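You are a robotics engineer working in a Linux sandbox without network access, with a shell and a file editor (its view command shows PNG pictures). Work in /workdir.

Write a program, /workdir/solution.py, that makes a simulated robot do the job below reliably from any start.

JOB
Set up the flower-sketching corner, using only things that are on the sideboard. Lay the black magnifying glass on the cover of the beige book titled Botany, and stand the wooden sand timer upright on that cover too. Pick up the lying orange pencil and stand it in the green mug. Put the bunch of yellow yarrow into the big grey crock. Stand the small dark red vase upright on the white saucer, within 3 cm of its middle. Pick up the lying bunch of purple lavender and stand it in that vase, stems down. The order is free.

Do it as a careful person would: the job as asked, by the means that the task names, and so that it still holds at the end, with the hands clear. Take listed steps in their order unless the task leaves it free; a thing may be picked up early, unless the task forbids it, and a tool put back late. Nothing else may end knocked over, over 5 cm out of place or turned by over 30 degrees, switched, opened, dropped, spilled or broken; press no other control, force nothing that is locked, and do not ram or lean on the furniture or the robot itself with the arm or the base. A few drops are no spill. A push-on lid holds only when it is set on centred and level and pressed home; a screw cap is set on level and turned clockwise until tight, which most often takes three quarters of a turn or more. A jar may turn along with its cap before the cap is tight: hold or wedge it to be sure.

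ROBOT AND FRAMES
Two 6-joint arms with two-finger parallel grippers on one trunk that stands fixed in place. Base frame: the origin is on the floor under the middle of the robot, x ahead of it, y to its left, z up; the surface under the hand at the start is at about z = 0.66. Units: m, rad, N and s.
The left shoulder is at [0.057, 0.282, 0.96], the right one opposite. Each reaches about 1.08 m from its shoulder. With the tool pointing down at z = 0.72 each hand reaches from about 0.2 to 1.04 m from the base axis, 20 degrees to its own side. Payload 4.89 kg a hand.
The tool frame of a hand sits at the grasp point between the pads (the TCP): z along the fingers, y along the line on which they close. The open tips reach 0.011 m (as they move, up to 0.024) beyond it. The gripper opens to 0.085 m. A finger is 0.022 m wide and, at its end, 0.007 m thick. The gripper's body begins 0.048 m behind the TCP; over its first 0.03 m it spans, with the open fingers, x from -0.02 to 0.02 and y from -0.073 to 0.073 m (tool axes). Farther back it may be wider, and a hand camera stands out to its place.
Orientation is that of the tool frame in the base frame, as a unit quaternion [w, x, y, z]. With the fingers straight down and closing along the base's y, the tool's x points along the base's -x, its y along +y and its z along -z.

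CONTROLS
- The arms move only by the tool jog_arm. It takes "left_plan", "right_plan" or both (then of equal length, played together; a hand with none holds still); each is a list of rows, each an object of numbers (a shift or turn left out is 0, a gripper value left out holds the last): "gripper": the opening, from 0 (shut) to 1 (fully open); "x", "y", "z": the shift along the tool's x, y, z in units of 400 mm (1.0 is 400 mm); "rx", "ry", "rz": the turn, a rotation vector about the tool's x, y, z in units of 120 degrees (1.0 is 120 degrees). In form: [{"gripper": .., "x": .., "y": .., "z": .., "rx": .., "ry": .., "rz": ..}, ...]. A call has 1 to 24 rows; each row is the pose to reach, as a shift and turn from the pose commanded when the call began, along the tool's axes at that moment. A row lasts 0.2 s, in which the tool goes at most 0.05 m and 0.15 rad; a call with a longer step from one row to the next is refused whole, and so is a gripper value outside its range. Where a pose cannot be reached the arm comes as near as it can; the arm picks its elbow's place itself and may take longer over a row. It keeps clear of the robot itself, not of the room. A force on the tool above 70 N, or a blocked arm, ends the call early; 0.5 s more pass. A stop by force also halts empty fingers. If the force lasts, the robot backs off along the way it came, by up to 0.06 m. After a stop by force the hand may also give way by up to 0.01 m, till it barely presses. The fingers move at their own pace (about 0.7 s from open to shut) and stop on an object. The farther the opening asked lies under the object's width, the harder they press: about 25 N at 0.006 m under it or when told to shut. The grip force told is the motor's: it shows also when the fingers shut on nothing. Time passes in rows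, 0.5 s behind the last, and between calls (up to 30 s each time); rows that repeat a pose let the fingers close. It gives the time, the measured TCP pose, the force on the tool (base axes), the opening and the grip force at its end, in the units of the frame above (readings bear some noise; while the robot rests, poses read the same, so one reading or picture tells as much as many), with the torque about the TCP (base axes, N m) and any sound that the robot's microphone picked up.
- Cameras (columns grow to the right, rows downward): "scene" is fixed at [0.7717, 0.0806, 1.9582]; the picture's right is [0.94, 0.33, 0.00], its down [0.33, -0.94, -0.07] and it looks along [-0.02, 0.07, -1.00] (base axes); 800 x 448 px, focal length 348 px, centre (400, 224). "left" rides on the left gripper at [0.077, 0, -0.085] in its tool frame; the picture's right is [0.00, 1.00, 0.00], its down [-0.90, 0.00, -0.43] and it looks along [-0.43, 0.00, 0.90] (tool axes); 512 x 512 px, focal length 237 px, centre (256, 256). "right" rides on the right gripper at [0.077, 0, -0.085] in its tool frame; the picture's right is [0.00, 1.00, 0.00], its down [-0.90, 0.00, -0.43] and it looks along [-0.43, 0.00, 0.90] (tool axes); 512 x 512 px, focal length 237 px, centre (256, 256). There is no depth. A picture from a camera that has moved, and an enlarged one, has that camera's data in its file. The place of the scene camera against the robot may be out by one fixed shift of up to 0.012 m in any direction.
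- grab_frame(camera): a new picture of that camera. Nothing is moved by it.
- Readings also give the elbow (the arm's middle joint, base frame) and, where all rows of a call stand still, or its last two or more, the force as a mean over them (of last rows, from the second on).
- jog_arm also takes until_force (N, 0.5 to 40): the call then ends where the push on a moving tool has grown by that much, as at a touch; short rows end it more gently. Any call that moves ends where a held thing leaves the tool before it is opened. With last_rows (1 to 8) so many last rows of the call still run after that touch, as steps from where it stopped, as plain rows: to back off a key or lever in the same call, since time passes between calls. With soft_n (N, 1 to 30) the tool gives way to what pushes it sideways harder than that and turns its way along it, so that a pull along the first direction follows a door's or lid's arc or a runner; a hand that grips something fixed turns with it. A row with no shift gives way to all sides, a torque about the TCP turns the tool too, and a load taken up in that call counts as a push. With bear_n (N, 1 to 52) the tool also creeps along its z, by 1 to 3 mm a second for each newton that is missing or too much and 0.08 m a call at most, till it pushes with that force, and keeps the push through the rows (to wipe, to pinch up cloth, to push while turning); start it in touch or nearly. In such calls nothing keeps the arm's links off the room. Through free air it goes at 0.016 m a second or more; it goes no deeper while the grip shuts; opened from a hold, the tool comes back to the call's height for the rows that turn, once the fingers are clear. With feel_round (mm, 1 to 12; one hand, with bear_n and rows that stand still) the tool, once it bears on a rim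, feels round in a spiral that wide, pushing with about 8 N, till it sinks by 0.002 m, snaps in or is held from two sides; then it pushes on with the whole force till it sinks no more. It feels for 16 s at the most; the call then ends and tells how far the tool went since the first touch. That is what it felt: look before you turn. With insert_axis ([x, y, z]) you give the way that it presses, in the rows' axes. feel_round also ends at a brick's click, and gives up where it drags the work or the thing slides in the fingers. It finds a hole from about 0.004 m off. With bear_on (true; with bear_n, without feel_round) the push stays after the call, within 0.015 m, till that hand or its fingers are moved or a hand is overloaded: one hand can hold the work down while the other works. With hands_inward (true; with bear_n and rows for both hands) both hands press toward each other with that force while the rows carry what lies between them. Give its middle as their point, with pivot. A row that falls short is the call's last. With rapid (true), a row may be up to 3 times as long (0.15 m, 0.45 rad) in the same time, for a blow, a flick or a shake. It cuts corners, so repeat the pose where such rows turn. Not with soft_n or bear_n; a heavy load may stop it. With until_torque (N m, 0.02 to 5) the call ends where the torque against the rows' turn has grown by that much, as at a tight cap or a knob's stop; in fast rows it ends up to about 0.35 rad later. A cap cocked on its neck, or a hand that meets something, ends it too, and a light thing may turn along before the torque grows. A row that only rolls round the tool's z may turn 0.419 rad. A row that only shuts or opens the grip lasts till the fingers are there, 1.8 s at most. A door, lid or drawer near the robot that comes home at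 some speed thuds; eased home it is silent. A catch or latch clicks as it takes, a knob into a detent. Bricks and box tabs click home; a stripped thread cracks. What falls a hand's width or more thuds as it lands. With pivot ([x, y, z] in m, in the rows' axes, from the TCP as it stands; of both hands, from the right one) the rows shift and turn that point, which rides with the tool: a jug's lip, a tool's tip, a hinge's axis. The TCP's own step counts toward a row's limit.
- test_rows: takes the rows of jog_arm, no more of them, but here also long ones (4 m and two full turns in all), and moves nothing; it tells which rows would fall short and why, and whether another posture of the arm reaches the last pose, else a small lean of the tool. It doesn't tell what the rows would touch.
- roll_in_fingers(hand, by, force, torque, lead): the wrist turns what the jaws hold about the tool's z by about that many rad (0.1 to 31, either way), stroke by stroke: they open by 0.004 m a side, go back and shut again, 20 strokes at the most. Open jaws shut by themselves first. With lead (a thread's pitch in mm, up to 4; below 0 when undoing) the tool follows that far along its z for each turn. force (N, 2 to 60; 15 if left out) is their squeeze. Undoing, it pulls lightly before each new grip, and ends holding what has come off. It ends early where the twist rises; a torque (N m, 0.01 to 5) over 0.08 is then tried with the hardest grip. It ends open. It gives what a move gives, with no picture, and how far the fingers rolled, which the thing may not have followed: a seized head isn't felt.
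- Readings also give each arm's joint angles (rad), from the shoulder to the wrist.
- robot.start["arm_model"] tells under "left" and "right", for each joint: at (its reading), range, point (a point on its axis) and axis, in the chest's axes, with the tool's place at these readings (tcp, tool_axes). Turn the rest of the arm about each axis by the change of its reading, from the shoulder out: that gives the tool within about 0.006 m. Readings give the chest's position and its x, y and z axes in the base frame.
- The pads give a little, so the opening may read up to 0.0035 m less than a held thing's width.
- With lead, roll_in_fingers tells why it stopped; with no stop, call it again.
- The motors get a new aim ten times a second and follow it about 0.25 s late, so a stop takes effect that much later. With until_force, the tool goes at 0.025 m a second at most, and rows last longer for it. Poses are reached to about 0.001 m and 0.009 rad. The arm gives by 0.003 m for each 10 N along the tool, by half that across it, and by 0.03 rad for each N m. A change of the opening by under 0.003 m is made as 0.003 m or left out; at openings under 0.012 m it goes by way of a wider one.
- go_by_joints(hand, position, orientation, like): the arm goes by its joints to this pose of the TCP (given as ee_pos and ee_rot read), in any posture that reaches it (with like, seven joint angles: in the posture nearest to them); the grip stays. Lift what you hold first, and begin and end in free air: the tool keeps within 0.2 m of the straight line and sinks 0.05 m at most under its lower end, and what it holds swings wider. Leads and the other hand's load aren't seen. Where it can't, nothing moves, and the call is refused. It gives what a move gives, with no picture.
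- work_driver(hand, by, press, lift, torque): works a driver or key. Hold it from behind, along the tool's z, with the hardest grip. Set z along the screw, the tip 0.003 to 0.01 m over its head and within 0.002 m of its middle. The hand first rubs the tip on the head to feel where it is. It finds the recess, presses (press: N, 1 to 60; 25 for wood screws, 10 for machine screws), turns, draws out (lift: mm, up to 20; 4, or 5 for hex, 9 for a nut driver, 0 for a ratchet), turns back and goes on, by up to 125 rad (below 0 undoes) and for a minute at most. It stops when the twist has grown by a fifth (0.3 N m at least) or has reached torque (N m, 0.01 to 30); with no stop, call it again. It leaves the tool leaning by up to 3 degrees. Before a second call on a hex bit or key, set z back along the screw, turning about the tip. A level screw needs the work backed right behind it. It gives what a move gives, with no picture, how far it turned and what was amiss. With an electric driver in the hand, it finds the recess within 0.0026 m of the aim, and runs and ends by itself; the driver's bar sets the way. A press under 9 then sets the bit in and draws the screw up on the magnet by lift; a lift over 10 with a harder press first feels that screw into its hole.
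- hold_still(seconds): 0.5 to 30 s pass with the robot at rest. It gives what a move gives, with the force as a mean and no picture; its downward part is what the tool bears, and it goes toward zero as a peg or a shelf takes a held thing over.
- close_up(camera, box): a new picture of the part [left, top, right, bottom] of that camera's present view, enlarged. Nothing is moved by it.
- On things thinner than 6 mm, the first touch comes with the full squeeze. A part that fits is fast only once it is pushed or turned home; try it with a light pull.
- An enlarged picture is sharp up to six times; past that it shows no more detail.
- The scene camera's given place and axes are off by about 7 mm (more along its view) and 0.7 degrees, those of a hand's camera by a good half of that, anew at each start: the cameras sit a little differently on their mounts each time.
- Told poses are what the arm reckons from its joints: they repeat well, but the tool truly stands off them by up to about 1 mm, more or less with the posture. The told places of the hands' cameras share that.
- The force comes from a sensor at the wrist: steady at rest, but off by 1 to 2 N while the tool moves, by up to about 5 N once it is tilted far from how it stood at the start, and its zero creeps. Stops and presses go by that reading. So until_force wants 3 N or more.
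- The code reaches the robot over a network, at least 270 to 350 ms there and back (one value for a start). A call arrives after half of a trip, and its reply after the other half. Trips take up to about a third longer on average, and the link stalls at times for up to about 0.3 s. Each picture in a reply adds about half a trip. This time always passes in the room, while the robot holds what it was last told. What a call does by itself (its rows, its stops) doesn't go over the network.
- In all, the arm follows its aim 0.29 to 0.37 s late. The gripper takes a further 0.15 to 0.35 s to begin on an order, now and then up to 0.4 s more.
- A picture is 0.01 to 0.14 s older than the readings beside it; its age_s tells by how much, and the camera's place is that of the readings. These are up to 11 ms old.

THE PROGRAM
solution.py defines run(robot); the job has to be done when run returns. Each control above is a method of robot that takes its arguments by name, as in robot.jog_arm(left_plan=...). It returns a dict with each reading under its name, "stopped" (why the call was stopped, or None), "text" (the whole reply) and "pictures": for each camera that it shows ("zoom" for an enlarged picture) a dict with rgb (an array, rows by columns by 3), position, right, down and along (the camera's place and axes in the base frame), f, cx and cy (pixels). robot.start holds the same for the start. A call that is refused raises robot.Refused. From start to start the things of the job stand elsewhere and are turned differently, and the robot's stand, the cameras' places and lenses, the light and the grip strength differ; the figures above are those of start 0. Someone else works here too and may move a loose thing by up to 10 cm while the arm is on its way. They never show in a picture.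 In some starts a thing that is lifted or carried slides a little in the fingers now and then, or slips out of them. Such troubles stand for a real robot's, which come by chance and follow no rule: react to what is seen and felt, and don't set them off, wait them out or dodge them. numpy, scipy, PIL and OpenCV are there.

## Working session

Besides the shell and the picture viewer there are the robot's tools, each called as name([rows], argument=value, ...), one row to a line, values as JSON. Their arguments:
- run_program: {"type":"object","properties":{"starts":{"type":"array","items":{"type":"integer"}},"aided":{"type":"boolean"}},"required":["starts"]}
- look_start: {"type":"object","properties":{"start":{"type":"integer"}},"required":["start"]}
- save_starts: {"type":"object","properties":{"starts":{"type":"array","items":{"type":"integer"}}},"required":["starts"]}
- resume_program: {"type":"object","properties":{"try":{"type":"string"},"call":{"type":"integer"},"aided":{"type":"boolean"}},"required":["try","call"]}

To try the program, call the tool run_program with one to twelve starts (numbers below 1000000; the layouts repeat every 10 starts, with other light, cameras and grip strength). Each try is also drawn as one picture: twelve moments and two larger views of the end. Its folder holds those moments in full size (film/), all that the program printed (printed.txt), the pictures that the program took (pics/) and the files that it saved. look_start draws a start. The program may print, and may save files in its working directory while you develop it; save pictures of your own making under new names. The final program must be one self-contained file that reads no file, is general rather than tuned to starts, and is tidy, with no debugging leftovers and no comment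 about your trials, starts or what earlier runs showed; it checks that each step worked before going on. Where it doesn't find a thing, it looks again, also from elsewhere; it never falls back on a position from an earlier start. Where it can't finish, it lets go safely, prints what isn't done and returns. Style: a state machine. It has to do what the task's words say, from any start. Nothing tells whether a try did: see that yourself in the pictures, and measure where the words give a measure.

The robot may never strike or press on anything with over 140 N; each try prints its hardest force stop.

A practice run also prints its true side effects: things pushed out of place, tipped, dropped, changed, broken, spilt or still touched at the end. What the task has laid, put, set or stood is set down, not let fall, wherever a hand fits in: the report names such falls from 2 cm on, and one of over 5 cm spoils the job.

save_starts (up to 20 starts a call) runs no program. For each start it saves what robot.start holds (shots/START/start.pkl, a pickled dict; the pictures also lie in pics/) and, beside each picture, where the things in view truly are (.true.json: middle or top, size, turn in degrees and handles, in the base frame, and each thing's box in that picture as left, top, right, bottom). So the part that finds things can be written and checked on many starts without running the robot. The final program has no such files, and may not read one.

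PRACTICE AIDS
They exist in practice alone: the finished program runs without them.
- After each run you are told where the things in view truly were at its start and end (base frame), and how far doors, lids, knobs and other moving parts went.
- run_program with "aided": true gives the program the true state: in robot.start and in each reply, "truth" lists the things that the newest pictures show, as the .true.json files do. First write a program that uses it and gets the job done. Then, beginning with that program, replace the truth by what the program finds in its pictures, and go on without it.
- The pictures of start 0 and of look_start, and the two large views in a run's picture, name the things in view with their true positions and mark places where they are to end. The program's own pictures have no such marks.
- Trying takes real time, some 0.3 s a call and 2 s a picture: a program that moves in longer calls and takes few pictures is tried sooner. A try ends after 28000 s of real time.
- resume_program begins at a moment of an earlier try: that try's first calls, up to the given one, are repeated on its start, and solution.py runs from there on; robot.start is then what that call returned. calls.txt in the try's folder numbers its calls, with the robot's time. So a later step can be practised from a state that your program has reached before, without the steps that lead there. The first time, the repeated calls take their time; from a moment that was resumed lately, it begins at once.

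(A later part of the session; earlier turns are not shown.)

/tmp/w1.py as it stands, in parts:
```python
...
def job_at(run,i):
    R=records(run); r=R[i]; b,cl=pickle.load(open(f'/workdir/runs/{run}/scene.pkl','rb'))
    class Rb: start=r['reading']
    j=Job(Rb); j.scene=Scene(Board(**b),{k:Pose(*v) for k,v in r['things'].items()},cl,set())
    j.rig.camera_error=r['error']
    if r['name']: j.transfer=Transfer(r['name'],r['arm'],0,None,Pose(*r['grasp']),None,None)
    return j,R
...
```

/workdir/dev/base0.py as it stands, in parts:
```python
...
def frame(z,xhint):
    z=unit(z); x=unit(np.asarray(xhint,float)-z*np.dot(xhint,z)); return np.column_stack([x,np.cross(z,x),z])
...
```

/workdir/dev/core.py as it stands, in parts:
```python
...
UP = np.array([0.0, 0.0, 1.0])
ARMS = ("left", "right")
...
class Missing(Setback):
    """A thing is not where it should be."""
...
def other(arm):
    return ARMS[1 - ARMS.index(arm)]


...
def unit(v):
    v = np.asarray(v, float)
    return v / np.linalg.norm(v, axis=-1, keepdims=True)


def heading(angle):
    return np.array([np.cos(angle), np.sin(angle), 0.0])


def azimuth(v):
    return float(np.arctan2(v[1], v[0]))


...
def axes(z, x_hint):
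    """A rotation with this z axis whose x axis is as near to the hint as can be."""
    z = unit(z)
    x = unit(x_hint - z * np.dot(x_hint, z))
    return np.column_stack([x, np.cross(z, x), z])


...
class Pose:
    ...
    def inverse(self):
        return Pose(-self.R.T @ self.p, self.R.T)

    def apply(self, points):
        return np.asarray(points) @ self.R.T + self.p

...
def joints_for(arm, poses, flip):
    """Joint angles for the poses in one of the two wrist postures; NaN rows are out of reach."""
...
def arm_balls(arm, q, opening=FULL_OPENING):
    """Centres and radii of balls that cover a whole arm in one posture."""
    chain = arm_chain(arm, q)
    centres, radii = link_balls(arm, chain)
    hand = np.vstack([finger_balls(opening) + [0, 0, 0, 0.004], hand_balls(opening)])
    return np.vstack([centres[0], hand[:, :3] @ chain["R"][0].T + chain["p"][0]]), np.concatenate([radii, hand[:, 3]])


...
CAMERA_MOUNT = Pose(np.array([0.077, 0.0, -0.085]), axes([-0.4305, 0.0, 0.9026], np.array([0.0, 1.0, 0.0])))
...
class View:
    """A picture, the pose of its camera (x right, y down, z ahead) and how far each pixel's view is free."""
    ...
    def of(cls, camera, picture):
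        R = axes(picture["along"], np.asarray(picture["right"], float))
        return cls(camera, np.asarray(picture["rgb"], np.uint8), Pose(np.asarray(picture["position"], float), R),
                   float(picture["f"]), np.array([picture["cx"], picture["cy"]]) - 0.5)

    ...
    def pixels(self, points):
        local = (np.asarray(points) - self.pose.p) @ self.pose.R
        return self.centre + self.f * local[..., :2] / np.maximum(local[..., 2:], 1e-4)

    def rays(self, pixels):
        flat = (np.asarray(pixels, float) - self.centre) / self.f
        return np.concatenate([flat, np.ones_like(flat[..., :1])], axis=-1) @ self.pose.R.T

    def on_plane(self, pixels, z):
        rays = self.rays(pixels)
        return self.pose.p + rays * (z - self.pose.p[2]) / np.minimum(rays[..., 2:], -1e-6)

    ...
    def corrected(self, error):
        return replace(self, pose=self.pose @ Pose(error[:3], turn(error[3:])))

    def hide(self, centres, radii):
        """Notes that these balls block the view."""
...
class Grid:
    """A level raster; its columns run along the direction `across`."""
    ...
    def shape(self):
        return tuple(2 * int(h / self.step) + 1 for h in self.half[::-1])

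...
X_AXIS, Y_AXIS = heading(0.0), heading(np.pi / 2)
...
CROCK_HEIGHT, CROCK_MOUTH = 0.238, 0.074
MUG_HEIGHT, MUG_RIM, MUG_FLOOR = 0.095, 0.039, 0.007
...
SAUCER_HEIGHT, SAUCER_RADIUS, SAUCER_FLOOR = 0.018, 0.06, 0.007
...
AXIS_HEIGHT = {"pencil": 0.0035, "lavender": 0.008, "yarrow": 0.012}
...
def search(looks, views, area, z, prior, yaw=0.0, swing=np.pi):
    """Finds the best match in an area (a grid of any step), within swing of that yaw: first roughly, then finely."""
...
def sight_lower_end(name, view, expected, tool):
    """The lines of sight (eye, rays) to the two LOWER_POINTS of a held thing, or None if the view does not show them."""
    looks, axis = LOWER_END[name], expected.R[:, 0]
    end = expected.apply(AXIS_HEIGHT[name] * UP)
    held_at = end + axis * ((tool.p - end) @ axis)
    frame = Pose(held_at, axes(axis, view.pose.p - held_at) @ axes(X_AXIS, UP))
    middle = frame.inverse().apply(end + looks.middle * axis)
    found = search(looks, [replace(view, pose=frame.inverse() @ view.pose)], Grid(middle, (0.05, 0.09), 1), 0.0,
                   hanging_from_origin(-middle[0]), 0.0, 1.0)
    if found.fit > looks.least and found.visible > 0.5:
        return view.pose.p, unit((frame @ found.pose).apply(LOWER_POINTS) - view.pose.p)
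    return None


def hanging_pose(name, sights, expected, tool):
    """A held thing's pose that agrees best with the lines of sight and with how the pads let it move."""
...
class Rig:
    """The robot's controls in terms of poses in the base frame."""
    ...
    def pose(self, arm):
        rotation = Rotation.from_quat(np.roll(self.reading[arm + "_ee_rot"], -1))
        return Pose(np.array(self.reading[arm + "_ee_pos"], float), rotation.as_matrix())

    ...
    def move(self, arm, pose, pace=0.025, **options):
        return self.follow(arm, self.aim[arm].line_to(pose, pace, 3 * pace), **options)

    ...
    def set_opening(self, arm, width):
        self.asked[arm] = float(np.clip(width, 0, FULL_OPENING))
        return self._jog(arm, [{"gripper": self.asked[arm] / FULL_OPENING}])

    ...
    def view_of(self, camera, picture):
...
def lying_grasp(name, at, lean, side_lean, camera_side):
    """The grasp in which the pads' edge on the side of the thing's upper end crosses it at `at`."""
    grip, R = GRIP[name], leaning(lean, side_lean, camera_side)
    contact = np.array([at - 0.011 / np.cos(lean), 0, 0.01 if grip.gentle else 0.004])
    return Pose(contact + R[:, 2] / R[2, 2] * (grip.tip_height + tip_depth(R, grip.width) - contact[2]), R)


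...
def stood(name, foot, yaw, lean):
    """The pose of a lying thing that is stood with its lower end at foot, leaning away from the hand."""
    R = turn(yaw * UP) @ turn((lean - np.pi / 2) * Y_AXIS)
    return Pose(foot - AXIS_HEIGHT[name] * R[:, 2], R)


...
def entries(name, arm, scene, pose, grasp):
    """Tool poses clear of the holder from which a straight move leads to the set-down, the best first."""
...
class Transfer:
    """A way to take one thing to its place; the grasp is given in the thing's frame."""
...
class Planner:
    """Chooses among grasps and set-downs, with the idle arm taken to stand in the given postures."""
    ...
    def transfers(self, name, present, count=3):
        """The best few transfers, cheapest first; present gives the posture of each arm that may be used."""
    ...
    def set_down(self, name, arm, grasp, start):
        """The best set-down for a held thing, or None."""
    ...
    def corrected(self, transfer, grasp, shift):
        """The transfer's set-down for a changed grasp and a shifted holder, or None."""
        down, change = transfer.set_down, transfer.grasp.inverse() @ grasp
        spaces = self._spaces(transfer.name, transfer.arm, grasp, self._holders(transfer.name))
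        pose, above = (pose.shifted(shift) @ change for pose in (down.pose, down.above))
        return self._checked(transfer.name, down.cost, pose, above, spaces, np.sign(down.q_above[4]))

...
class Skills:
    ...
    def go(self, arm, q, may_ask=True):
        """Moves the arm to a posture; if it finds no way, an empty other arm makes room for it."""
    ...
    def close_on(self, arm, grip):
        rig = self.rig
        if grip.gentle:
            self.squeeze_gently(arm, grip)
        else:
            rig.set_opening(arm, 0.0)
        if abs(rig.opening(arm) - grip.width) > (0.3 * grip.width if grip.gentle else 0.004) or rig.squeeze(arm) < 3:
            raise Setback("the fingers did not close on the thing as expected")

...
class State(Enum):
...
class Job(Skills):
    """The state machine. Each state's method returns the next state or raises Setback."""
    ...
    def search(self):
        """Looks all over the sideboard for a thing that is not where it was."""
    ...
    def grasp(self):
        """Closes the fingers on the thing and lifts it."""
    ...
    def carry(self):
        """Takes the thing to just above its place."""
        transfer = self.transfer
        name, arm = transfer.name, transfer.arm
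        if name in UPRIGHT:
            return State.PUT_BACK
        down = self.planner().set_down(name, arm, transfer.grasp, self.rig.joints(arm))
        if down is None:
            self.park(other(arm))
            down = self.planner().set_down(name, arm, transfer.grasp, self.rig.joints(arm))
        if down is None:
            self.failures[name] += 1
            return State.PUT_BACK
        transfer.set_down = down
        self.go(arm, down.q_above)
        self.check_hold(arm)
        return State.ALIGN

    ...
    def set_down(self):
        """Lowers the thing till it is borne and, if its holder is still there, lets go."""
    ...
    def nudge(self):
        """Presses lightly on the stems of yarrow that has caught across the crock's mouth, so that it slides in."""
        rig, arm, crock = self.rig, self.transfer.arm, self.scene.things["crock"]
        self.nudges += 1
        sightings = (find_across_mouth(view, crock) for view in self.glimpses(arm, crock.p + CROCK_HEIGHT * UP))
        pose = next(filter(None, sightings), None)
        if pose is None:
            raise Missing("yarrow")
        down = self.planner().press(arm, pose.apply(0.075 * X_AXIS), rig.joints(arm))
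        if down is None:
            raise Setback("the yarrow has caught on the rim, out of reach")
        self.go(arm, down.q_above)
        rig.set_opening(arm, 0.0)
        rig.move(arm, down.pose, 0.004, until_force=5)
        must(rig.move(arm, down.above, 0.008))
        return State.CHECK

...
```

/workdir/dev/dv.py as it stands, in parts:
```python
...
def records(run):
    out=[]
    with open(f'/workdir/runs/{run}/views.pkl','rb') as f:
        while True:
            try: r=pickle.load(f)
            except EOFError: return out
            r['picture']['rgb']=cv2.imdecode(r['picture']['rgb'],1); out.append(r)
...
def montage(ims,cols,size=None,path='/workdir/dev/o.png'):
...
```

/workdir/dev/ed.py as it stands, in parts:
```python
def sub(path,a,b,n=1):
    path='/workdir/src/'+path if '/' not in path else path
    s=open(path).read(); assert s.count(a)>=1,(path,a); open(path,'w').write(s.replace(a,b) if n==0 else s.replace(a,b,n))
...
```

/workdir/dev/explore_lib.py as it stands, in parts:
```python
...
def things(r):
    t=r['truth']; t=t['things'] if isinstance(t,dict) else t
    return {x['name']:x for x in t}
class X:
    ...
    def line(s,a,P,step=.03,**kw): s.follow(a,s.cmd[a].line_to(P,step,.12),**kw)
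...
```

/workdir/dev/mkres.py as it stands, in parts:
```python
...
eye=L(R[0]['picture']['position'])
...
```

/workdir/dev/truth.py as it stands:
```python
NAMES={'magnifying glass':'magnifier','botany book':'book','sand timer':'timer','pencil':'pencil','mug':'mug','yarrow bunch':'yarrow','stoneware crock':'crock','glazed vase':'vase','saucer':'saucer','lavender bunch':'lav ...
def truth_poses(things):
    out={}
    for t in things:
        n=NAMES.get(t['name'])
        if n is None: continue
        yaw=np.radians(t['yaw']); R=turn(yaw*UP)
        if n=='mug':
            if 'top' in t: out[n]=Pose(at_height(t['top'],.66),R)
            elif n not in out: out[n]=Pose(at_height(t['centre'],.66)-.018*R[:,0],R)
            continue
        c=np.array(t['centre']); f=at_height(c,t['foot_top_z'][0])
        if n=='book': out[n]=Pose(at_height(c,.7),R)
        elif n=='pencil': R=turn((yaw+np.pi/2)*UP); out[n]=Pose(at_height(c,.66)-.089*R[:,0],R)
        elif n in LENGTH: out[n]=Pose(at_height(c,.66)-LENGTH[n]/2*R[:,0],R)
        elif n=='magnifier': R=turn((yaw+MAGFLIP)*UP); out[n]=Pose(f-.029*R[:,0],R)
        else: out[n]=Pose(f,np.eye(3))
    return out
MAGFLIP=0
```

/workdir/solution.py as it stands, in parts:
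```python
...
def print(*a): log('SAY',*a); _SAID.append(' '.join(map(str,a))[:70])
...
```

resume_program(try="087_start215", call=109)

```text
start 215: the program ran to its end; ended at 334 s after 46 calls; force stops 0; side effects: none; picture: runs/088_start215/film.png
truly, at the start (base frame, m): magnifying glass middle [0.42, -0.177, 0.664], turned -146.0 degrees; botany book middle [0.479, -0.415, 0.696], turned -81.0 degrees; sand timer middle [0.699, -0.134, 0.7], turned -176.0 degrees; pencil middle [0.41, 0.219, 0.664], turned 0.0 degrees; yarrow bunch middle [0.557, 0.141, 0.678], turned -94.0 degrees; stoneware crock middle [0.708, -0.368, 0.779], turned -90.0 degrees; glazed vase middle [0.597, -0.21, 0.715], turned 13.0 degrees; saucer middle [0.575, -0.063, 0.669], turned 164.0 degrees; lavender bunch middle [0.764, 0.052, 0.671], turned 115.0 degrees
truly, at the end (base frame, m): magnifying glass middle [0.512, -0.409, 0.704], turned 105.0 degrees; botany book middle [0.479, -0.415, 0.696], turned -81.0 degrees; sand timer middle [0.445, -0.421, 0.74], turned 154.0 degrees; pencil middle [0.41, 0.219, 0.664], turned 0.0 degrees; mug top [0.768, 0.438, 0.667], turned 170.0 degrees; yarrow bunch middle [0.683, -0.371, 0.76], turned 97.0 degrees; stoneware crock middle [0.708, -0.368, 0.779], turned -90.0 degrees; glazed vase middle [0.597, -0.21, 0.715], turned 13.0 degrees; saucer middle [0.575, -0.063, 0.669], turned 164.0 degrees; lavender bunch middle [0.764, 0.052, 0.671], turned 115.0 degrees; red vase top [0.597, -0.21, 0.665], turned 13.0 degrees; tea plant book middle [0.479, -0.415, 0.687], turned -90.0 degrees; field notebook middle [0.479, -0.415, 0.677], turned -89.0 degrees; wild herb book middle [0.479, -0.415, 0.666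], turned -98.0 degrees
Not done: the magnifying glass lies on the book | Not done: the sand timer stands on the book | Not done: the vase stands on the saucer | Not done: the lavender stands in the vase | Not done: the pencil stands in the mug
```

```bash
cd /workdir; grep -v "see " runs/088_start215/log.txt | tail -30; grep "see " runs/088_start215/log.txt | tail -4; tail -16 runs/088_start215/calls.txt | tr '\n' ';'
python3 - <<'E'
exec(open('/workdir/dev/dv.py').read())
R=records('088_start215'); montage([r['picture']['rgb'] for r in R[-4:]],4,(480,480))
E
```

```text
 240.1     aim_camera True
 245.1     aim_camera True
 248.5     aim_camera True
 257.7     aim_camera True
 262.7     aim_camera True
 266.1     aim_camera True
 271.0   end survey None cpu 28.6
 271.0 board Board(origin=array([0.8242, 0.0019, 0.66  ]), inward=array([1.    , 0.0023, 0.    ]), depth=np.float64(0.488), ends=(np.float64(-0.5367382892777051), np.float64(0.9677676647750605)), z=0.66) clutter 33
 271.0 CHECK yarrow call 25
 271.0     area yellow right #13 12.1
 271.0     area yellow right #13 36.1
 271.0     area yellow scene #15 0.2
 271.0     area yellow scene #15 17.0
 304.4     aim_camera True
 304.4     area yellow right #17 0.0
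 304.4     area yellow right #17 21.2
 309.4     aim_camera True
 309.4     area yellow right #19 0.1
 309.4     area yellow right #19 24.2
 309.4 NUDGE yarrow call 34
 314.4     aim_camera True
 320.2     grip r 0.0: 0.0/18.5
 333.0 CHECK yarrow call 45
 333.0     area yellow right #25 11.0
 333.0     area yellow right #25 11.0
 333.0 SAY Not done: the magnifying glass lies on the book
 333.0 SAY Not done: the sand timer stands on the book
 333.0 SAY Not done: the vase stands on the saucer
 333.0 SAY Not done: the lavender stands in the vase
 333.0 SAY Not done: the pencil stands in the mug
 271.0     see lavender #12x13 0.61/1.00 [ 0.806 -0.042  0.66 ] 114 find_anywhere
 271.0     see pencil #12x13 0.75/1.00 [0.41  0.305 0.66 ] -90 find_anywhere
 309.4     see yarrow #22x1 0.32/0.42 [ 0.613 -0.435  0.878] 44 find_across_mouth
 314.4     see yarrow #24x1 0.47/1.00 [ 0.785 -0.346  0.878] -167 find_across_mouth
140 305.1 s close_up;141 309.4 s jog_arm;142 309.6 s grab_frame;143 310.1 s close_up;144 310.5 s grab_frame;145 311.0 s grab_frame;146 311.5 s close_up;147 314.4 s jog_arm;148 314.6 s grab_frame;149 315.1 s close_up;150 318.3 s jog_arm;151 320.2 s jog_arm;152 326.0 s jog_arm;153 328.7 s jog_arm;154 333.0 s jog_arm;155 333.3 s grab_frame;
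```

View /workdir/dev/o.png

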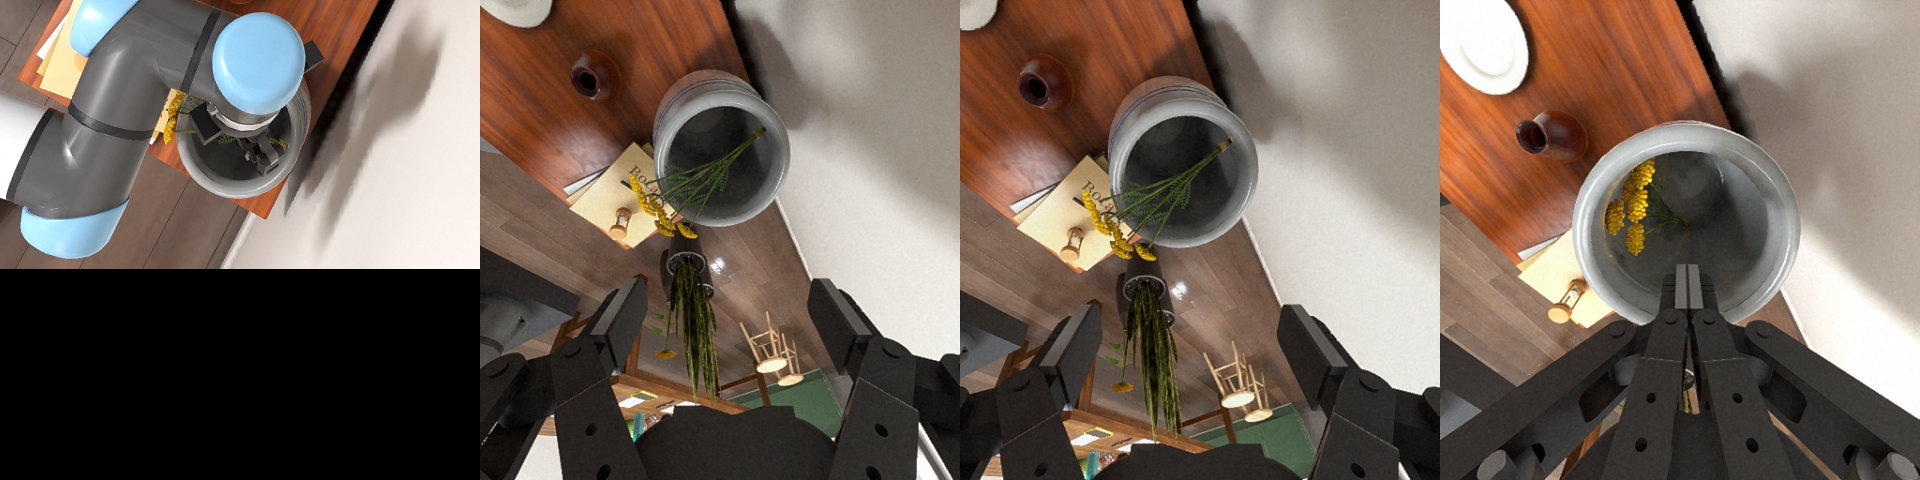

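```bash
cd /workdir; python3 - <<'E'
exec(open('/workdir/dev/ed.py').read())
sub('70_job.py','''        self.go(arm, down.q_above)
        rig.set_opening(arm, 0.0)
        rig.move(arm, down.pose, 0.004, until_force=5)''','''        rig.set_opening(arm, 0.0)
        self.go(arm, down.q_above)
        rig.move(arm, down.pose, 0.004, until_force=5)''')
E
bash dev/mk.sh; cp /tmp/final_087.py solution.py
cat > /tmp/y1.py <<'E'
exec(open('/workdir/dev/dv.py').read())
import core
from PIL import Image
d='/workdir/runs/087_start215/pics/'
def V(n):
    p=json.load(open(d+n+'_zoom.json')); p['rgb']=np.array(Image.open(d+n+'_zoom.png').convert('RGB'))
    v=View.of('right',p); v.free=np.full(v.rgb.shape[:2],100,np.float32); return v
def tri(obs):
    A=[];b=[];N=[]
    for n,(t,s) in obs.items():
        v=V(n); r=unit(v.rays(np.array([t,s])*1.28)); M=np.eye(3)-np.outer(r[0],r[0]); A.append(M); b.append(M@v.pose.p); N.append(unit(np.cross(*r)))
    tip=np.linalg.lstsq(np.vstack(A),np.concatenate(b),rcond=None)[0]; ax=np.linalg.svd(np.array(N))[2][-1]; return tip,ax*np.sign(ax[2])
for obs,names in (({'292':((207,218),(85,297)),'295':((191,200),(128,312)),'299':((201,203),(10,222))},['292','295','299','302','305']),({'225':((205,219),(70,292)),'232':((185,207),(5,98))},['225','232'])):
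    tip,ax=tri(obs); print(tip,ax)
    R=axes(ax,-X_AXIS)@axes(X_AXIS,UP); R=np.column_stack([ax,np.cross(unit(-X_AXIS-ax*(ax@-X_AXIS)),ax),unit(-X_AXIS-ax*(ax@-X_AXIS))])
    exp=Pose(tip-AXIS_HEIGHT['pencil']*R[:,2],R); tool=exp@lying_grasp('pencil',.125,0,0,-1)
    q=[joints_for('left',[tool],f)[0] for f in (1,-1)]
    for n in names:
        out=[]
        for mode in ('mask','hand','none','neg'):
            v=V(n)
            if mode in('mask','hand'):
                qq=[x for x in q if not np.isnan(x).any()][0]; c,r=arm_balls('left',qq,0.008); v.hide(c,r+(0.006 if mode=='mask' else -0.008))
            if mode=='neg':
                m=np.zeros(v.rgb.shape[:2],'u1'); a,b=v.pixels([tip-0.004*ax,tip+.18*ax]).astype(int); cv2.line(m,tuple(map(int,a)),tuple(map(int,b)),255,38); v.rgb=cv2.inpaint(v.rgb,m,5,cv2.INPAINT_TELEA)
            got=[]; s0=core.search
            core.search=lambda *a,**k:(got.append(s0(*a,**k)),got[-1])[1]
            s=core.sight_lower_end('pencil',v,exp,tool); core.search=s0
            out.append(f'{mode} {got[0].fit:.2f}/{got[0].visible:.2f} yaw {np.degrees(azimuth(got[0].pose.R[:,0])):.0f} x {got[0].pose.p[0]:.3f}')
        print(n,' | '.join(out))
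E
python3 /tmp/y1.py; sed -n '/^def hand_balls/,/^def link_balls/p' src/10_kin.py
```

```text
[0.7542 0.4282 0.7898] [0.0812 0.0049 0.9967]
292 mask 0.77/0.88 yaw -0 x -0.113 | hand 0.67/1.00 yaw -0 x -0.113 | none 0.67/1.00 yaw -0 x -0.113 | neg 0.18/1.00 yaw 1 x -0.118
295 mask 0.71/1.00 yaw 1 x -0.123 | hand 0.71/1.00 yaw 1 x -0.114 | none 0.71/1.00 yaw 1 x -0.114 | neg 0.13/1.00 yaw -36 x -0.100
299 mask 0.38/0.87 yaw 4 x -0.118 | hand 0.35/1.00 yaw 2 x -0.112 | none 0.35/1.00 yaw 2 x -0.112 | neg 0.12/1.00 yaw 19 x -0.101
302 mask 0.72/1.00 yaw -0 x -0.124 | hand 0.72/1.00 yaw -0 x -0.124 | none 0.72/1.00 yaw -0 x -0.124 | neg 0.18/1.00 yaw 1 x -0.117
305 mask 0.72/1.00 yaw 1 x -0.123 | hand 0.71/1.00 yaw 1 x -0.114 | none 0.71/1.00 yaw 1 x -0.114 | neg 0.14/1.00 yaw -36 x -0.100
[0.7551 0.4268 0.7849] [0.4436 0.895  0.0468]
225 mask 0.90/0.98 yaw 2 x -0.103 | hand 0.86/1.00 yaw 2 x -0.104 | none 0.86/1.00 yaw 2 x -0.104 | neg 0.78/1.00 yaw 1 x -0.095
232 mask 0.31/0.91 yaw 4 x -0.102 | hand 0.28/1.00 yaw 5 x -0.102 | none 0.28/1.00 yaw 5 x -0.102 | neg 0.17/1.00 yaw -1 x -0.118
def hand_balls(opening):
    """Balls in the tool frame that cover the gripper behind its pads, and the camera."""
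    tip, y, part = finger_reach(opening), opening / 2, opening / FULL_OPENING
    balls = [(0, 0, z, 0.041) for z in (-0.105, -0.125, -0.15)]
    balls += [(0, -0.018, -0.078, 0.031), (0, 0.018, -0.078, 0.031)]
    balls += [(0.05, 0, -0.105, 0.018), (0.085, 0, -0.1, 0.031)]
    for s in (-1, 1):
        balls += [(0, s * (y + 0.008), tip - 0.033, 0.014), (0, s * (y + 0.012), tip - 0.046, 0.018),
                  (0, s * (0.034 + 0.022 * part), -0.043 - 0.008 * part, 0.019),
                  (0, s * (0.046 + 0.009 * part), -0.066 - 0.006 * part, 0.02), (0, s * 0.04, -0.085, 0.02)]
    return np.array(balls)


def link_balls(arm, chain):
```

```bash
cd /workdir; cat > /tmp/y2.py <<'E'
src=open('/tmp/w1.py').read().split("if __name__")[0]; exec(src)
import core
from PIL import Image
j,R=job_at('088_start215',-1); sc=j.scene
sc.things['vase']=Pose(sc.things['saucer'].p+SAUCER_FLOOR*UP,np.eye(3)); sc.things['lavender']=sc.things['vase']; sc.placed={'magnifier','timer','yarrow','vase','lavender'}
park={a:np.array([-.9,-.5,1.6,1.1,1.57,0]) for a in ARMS}
d='/workdir/runs/087_start215/pics/'
def V(n):
    p=json.load(open(d+n+'.json')); p['rgb']=np.array(Image.open(d+n+'.png').convert('RGB')); return p
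g=View.of('left',V('215_left')).pose@CAMERA_MOUNT.inverse(); print('grasp tool',g.p,g.R[:,0],g.R[:,2]); print(sc.things['pencil'].p,sc.things['pencil'].R[:,0])
T=Planner(sc,park).transfers('pencil',{'left':park['left']})
for t in T: print(round(t.cost,2),(t.thing@t.grasp).p,(t.thing@t.grasp).R[:,0],(t.thing@t.grasp).R[:,2],'above',t.set_down.above.p,t.set_down.above.R[:,2],t.set_down.q_above,(t.set_down.above@t.grasp.inverse()).p,(t.set_down.above@t.grasp.inverse()).R[:,0])
t=T[0]; tool=t.set_down.above; exp=tool@t.grasp.inverse(); ims=[]
for n in ('225','232','292','295'):
    v=View.of('right',V(n+'_zoom')); wt=v.pose@CAMERA_MOUNT.inverse(); v=v.corrected(j.rig.camera_error['right'])
    c,r=arm_balls('left',t.set_down.q_above,0.008); v.hide(c,r+.006)
    got=[]; s0=core.search
    core.search=lambda *a,**k:(got.append(s0(*a,**k)),got[-1])[1]
    s=core.sight_lower_end('pencil',v,exp,tool); core.search=s0
    print(n,round(got[0].fit,2),round(got[0].visible,2))
    im=v.rgb.copy(); im[v.free<np.linalg.norm(exp.p-v.pose.p)]//=3
    for x in (0,.09): cv2.circle(im,tuple(map(int,v.pixels(exp.apply([x,0,.0035])))),5,(0,255,255),2)
    ims.append(im)
montage(ims,4,(480,480))
E
python3 /tmp/y2.py
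```

```text
grasp tool [0.4102 0.1912 0.6837] [-0.0008  1.      0.0021] [ 0.0033  0.0021 -1.    ]
[0.4097 0.3053 0.66  ] [ 0. -1.  0.]
3.27 [0.4097 0.1913 0.6835] [-0.  1.  0.] [ 0.  0. -1.] above [0.7704 0.4412 0.9008] [ 0.8273 -0.4777 -0.2955] [-0.5184  0.8195  1.9348  3.7751  0.6008 -0.4683] [0.7606 0.4468 0.785 ] [ 0.2559 -0.1478  0.9553]
3.29 [0.4097 0.1913 0.6835] [ 0. -1.  0.] [ 0.  0. -1.] above [0.7704 0.4412 0.9008] [ 0.8273 -0.4777 -0.2955] [-0.5184  0.8195  1.9348  3.7751  0.6008  2.6733] [0.7606 0.4468 0.785 ] [ 0.2559 -0.1478  0.9553]
3.31 [0.4097 0.2413 0.6835] [ 0. -1.  0.] [ 0.  0. -1.] above [0.77   0.4443 0.9008] [ 0.6755  0.6755 -0.2955] [0.0095 0.8834 1.7842 3.8225 2.3211 0.2925] [0.762  0.4363 0.785 ] [0.209  0.209  0.9553]
225 0.8 0.93
232 0.28 0.87
292 0.74 0.99
295 0.81 0.93
```

View /workdir/dev/o.png

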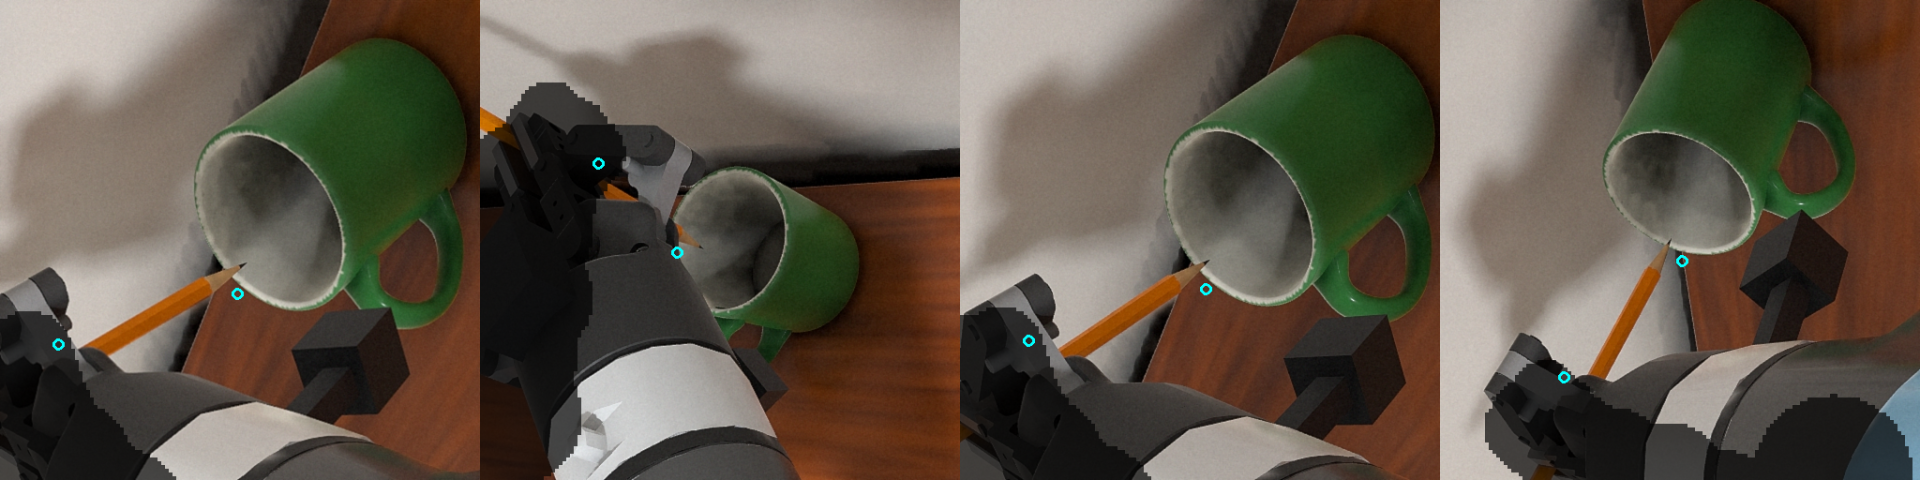

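```bash
cd /workdir; cat >> /tmp/y2.py <<'E'
ims=[]; mug=sc.things['mug']
for yaw,lean in ((30,.3),(45,.3),(30,0.15),(45,0.15),(60,0.15),(45,0.),(60,0),(30,0)):
    yaw=np.radians(yaw); pose=stood('pencil', mug.p + MUG_FLOOR * UP - 0.04 * lean * heading(yaw), yaw, lean)@t.grasp
    tool=entries('pencil','left',sc,pose,t.grasp)[0]; exp=tool@t.grasp.inverse(); q=joints_for('left',[tool],1)[0]
    if np.isnan(q).any(): continue
    out=[]
    for n in ('225','295','305'):
        v=View.of('right',V(n+'_zoom')).corrected(j.rig.camera_error['right'])
        c,r=arm_balls('left',q,0.008); v.hide(c,r+.006)
        got=[]; s0=core.search
        core.search=lambda *a,**k:(got.append(s0(*a,**k)),got[-1])[1]
        s=core.sight_lower_end('pencil',v,exp,tool); core.search=s0
        out.append((round(got[0].fit,2),round(float(got[0].visible),2)))
        if n=='225':
            im=v.rgb.copy(); im[v.free<np.linalg.norm(exp.p-v.pose.p)]//=3
            for x in (0,.09): cv2.circle(im,tuple(map(int,v.pixels(exp.apply([x,0,.0035])))),5,(0,255,255),2)
            ims.append(im)
    print(np.degrees(yaw),lean,out)
montage(ims,4,(400,400))
E
python3 /tmp/y2.py | tail -8
```

```text
29.999999999999996 0.3 [(np.float64(0.89), 0.43), (np.float64(0.69), 0.65), (np.float64(0.68), 0.66)]
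45.0 0.3 [(np.float64(0.87), 0.36), (np.float64(0.64), 0.55), (np.float64(0.64), 0.55)]
29.999999999999996 0.15 [(np.float64(0.66), 0.25), (np.float64(0.65), 0.35), (np.float64(0.75), 0.29)]
45.0 0.15 [(np.float64(0.04), 0.63), (np.float64(0.3), 0.19), (np.float64(0.3), 0.14)]
59.99999999999999 0.15 [(np.float64(0.02), 0.1), (np.float64(0.02), 0.15), (np.float64(0.02), 0.15)]
45.0 0.0 [(np.float64(0.09), 0.58), (np.float64(0.06), 0.74), (np.float64(0.06), 0.71)]
59.99999999999999 0 [(np.float64(0.02), 0.09), (np.float64(0.11), 0.46), (np.float64(0.1), 0.5)]
29.999999999999996 0 [(np.float64(0.03), 0.98), (np.float64(0.07), 0.99), (np.float64(0.07), 0.99)]
```

View /workdir/dev/o.png

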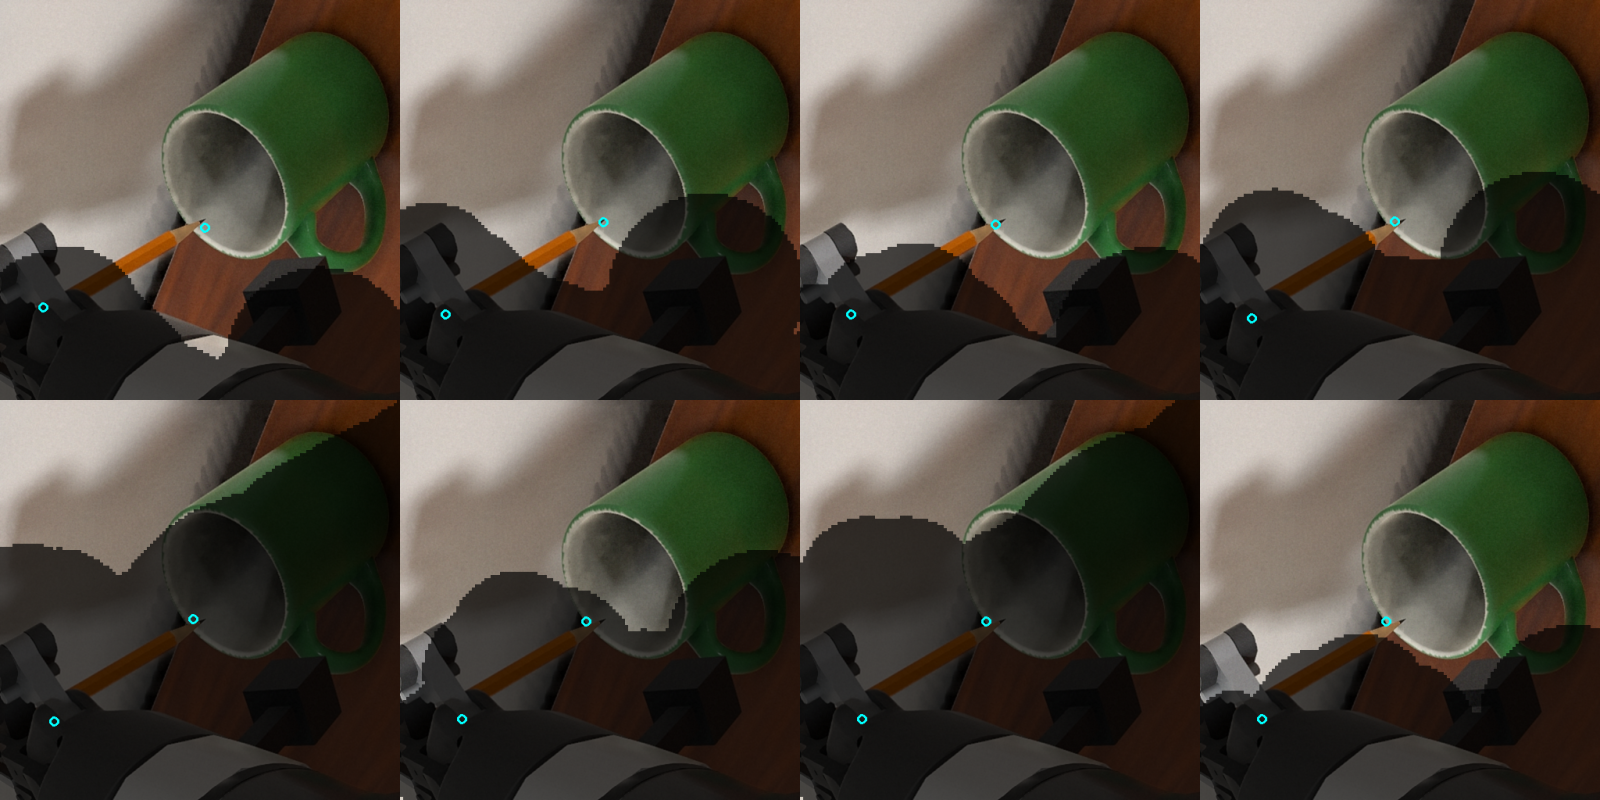

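```bash
cd /workdir; python3 - <<'E'
exec(open('/workdir/dev/ed.py').read())
sub('40_find.py','''    middle = frame.inverse().apply(end + looks.middle * axis)
    found = search(looks, [replace(view, pose=frame.inverse() @ view.pose)], Grid(middle, (0.05, 0.09), 1), 0.0,
''','''    middle = frame.inverse().apply(end + looks.middle * axis)
    if name == "pencil":        # nothing on the robot looks like it, so it is also sought right beside the hand
        view = replace(view, free=np.full_like(view.free, 100))
    found = search(looks, [replace(view, pose=frame.inverse() @ view.pose)], Grid(middle, (0.05, 0.09), 1), 0.0,
''')
E
bash dev/mk.sh
cat > /tmp/y3.py <<'E'
src=open('/tmp/w1.py').read().split("if __name__")[0]; exec(src)
import core,os
for run in sorted(os.path.basename(p) for p in glob.glob('/workdir/runs/08[24]_*')):
    try: R=records(run)
    except Exception as e: continue
    for i,r in enumerate(R):
        if r['state']=='align' and r['name']=='pencil' and r['camera']==other(r['arm']) and r['picture']['f']>300:
            class Rb: start=r['reading']
            rig=Rig(Rb); tool=rig.pose(r['arm']); exp=tool@Pose(*r['grasp']).inverse(); v=view_of(r)
            got=[]; s0=core.search
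            core.search=lambda *a,**k:(got.append(s0(*a,**k)),got[-1])[1]
            s=core.sight_lower_end('pencil',v,exp,tool); core.search=s0
            P=s and hanging_pose('pencil',[s],exp,tool)
            print(run,i,round(got[0].fit,2),round(float(got[0].visible),2),P and ((P.p-exp.p)@tool.R*1000).round(1))
E
python3 /tmp/y3.py; grep -h -A1 "see pend" runs/082_*/log.txt runs/084_*/log.txt | grep hang | cut -c1-70
```

```text
082_start148 28 0.64 1.0 [-0.  -0.  -0.4]
082_start68 28 0.81 1.0 [-1.1 -0.1  0.7]
082_start78 28 0.79 1.0 [1.4 0.1 1.6]
082_start79 28 0.67 1.0 [-0.6 -0.1 -0.9]
084_start150 61 0.83 1.0 [-0.6  0.1  2.7]
084_start151 63 0.56 1.0 [-0.2  0.   2.6]
084_start152 66 0.8 1.0 [ 0.5 -0.   0.6]
084_start153 60 0.64 1.0 [-1.8 -0.1  0.1]
084_start154 62 0.81 1.0 [-0.2  0.   0.6]
084_start155 66 0.85 1.0 [ 0.6 -0.   1.4]
084_start156 68 0.68 1.0 [ 0.1 -0.  -0.8]
084_start157 66 0.7 1.0 [ 0.1 -0.  -1.8]
084_start158 113 0.81 1.0 [-1.  -0.   4.1]
084_start159 76 0.62 1.0 [ 0.2  0.  -1.4]
084_start168 97 0.66 1.0 [-0.1 -0.   0.2]
084_start178 91 0.7 1.0 [-0.2 -0.  -0.9]
 210.9     hang 1 shift in tool [ 1.6  0.1 -0.5] turn 0.2 eyes [(163, 
 222.1     hang 1 shift in tool [0.8 0.  0.6] turn 0.2 eyes [(141, np.
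 214.7     hang 1 shift in tool [0.5 0.  1.6] turn 0.2 eyes [(142, np.
 209.6     hang 1 shift in tool [ 1.6  0.1 -0.9] turn 0.2 eyes [(144, 
 379.9     hang 1 shift in tool [-0.4  0.1  2.8] turn 0.3 eyes [(-99, 
 445.1     hang 1 shift in tool [1.1 0.2 2.3] turn 2.2 eyes [(165, np.
 412.4     hang 1 shift in tool [ 0.3 -0.   0.6] turn 0.7 eyes [(-53, 
 370.6     hang 1 shift in tool [-1.8 -0.1  0.1] turn 0.2 eyes [(-129,
 386.9     hang 1 shift in tool [-0.1 -0.   0.6] turn 0.7 eyes [(-52, 
 404.9     hang 1 shift in tool [ 0.5 -0.   1.4] turn 0.2 eyes [(-116,
 395.7     hang 1 shift in tool [ 0.5 -0.  -0.7] turn 0.9 eyes [(-129,
 370.4     hang 1 shift in tool [ 0.2 -0.  -1.8] turn 0.2 eyes [(-129,
 711.9     hang 1 shift in tool [0.7 0.1 4.9] turn 3.5 eyes [(152, np.
 456.4     hang 1 shift in tool [ 0.9  0.1 -2.6] turn 0.7 eyes [(143, 
 632.9     hang 1 shift in tool [1.  0.1 0.1] turn 0.2 eyes [(164, np.
 604.6     hang 1 shift in tool [ 1.5  0.1 -0.5] turn 0.2 eyes [(166, 
```

```bash
cd /workdir; python3 - <<'E'
from PIL import Image, ImageDraw
import glob
fs=sorted(glob.glob('runs/087_start205/pics/*.png'))
fs=[f for f in fs if ('zoom' in f or 'left' in f)][-40:]
W=Image.new('RGB',(8*240,5*240))
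for i,f in enumerate(fs):
    im=Image.open(f).convert('RGB'); im.thumbnail((240,240))
    ImageDraw.Draw(im).text((4,4),f.split('/')[-1],fill=(255,255,0))
    W.paste(im,((i%8)*240,(i//8)*240))
W.save('/tmp/m205.png')
E
tail -1 runs/087_start205/calls.txt
```

```text
288 586.0 s close_up
```

View /tmp/m205.png

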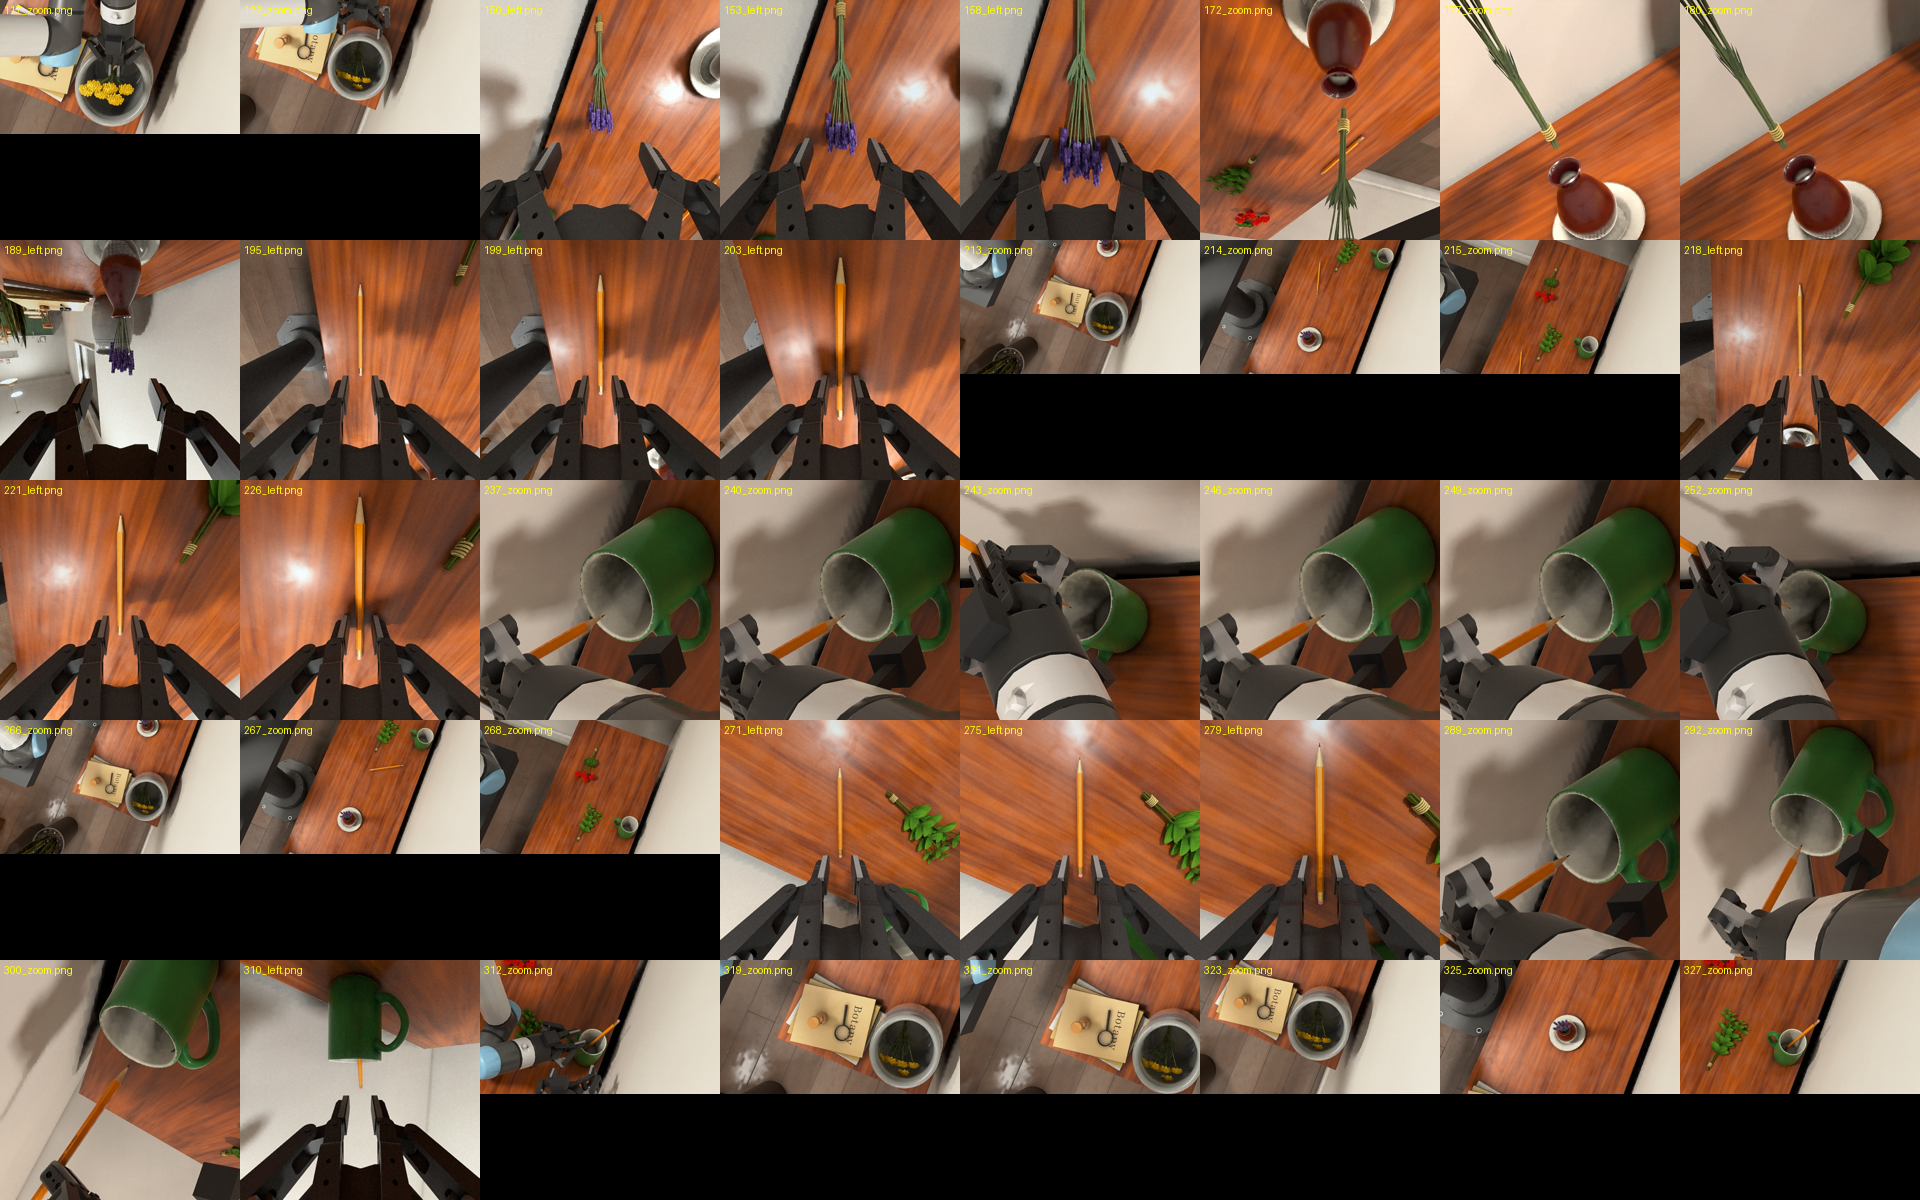

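```bash
cd /workdir; python3 - <<'E'
exec(open('/workdir/dev/ed.py').read())
sub('70_job.py','''            raise Missing("yarrow")
        down =''','''            raise Missing("yarrow")
        self.scene.things["yarrow"] = pose
        down =''')
E
bash dev/mk.sh
cat > /tmp/y4.py <<'E'
exec(open('/workdir/dev/dv.py').read())
import core
from PIL import Image
d='/workdir/runs/087_start205/pics/'
for n in ('237','243','289','292','300'):
    p=json.load(open(d+n+'_zoom.json')); p['rgb']=np.array(Image.open(d+n+'_zoom.png').convert('RGB'))
    v=View.of('right',p); v.free=np.full(v.rgb.shape[:2],100,np.float32)
    end=v.on_plane([256,256],0.79)-0.005*UP
    exp=stood('pencil',end,np.radians(30 if n!='300' else -30),.3); tool=exp@lying_grasp('pencil',.125,0,0,-1)
    got=[]; s0=core.search
    core.search=lambda *a,**k:(got.append(s0(*a,**k)),got[-1])[1]
    s=core.sight_lower_end('pencil',v,exp,tool); core.search=s0
    print(n,end,round(got[0].fit,2),round(float(got[0].visible),2))
E
python3 /tmp/y4.py
cat > /tmp/hk2.py <<'E'

def experiment(s):
    c=s.scene.things['crock']; s.rig.strength=18.5
    s.scene.things['yarrow']=stood('yarrow',c.p+(CROCK_HEIGHT-.05)*UP-.04*heading(-1.3),-1.3,.1)
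    s.name='yarrow'; s.transfer=Transfer('yarrow','right',0,None,Pose(np.zeros(3),np.eye(3)),None,None)
    s.given_up={'vase','lavender'}
    return State.CHECK
Job.review=lambda s: State.DONE
E
python3 dev/mkres.py 088_start215 13 "magnifier timer" /tmp/hk2.py
```

```text
237 [0.7666 0.4103 0.785 ] 0.51 1.0
243 [0.7709 0.4196 0.785 ] 0.16 1.0
289 [0.7717 0.4144 0.785 ] 0.38 1.0
292 [0.7564 0.4128 0.785 ] 0.54 1.0
300 [0.7662 0.4452 0.785 ] 0.69 1.0
```

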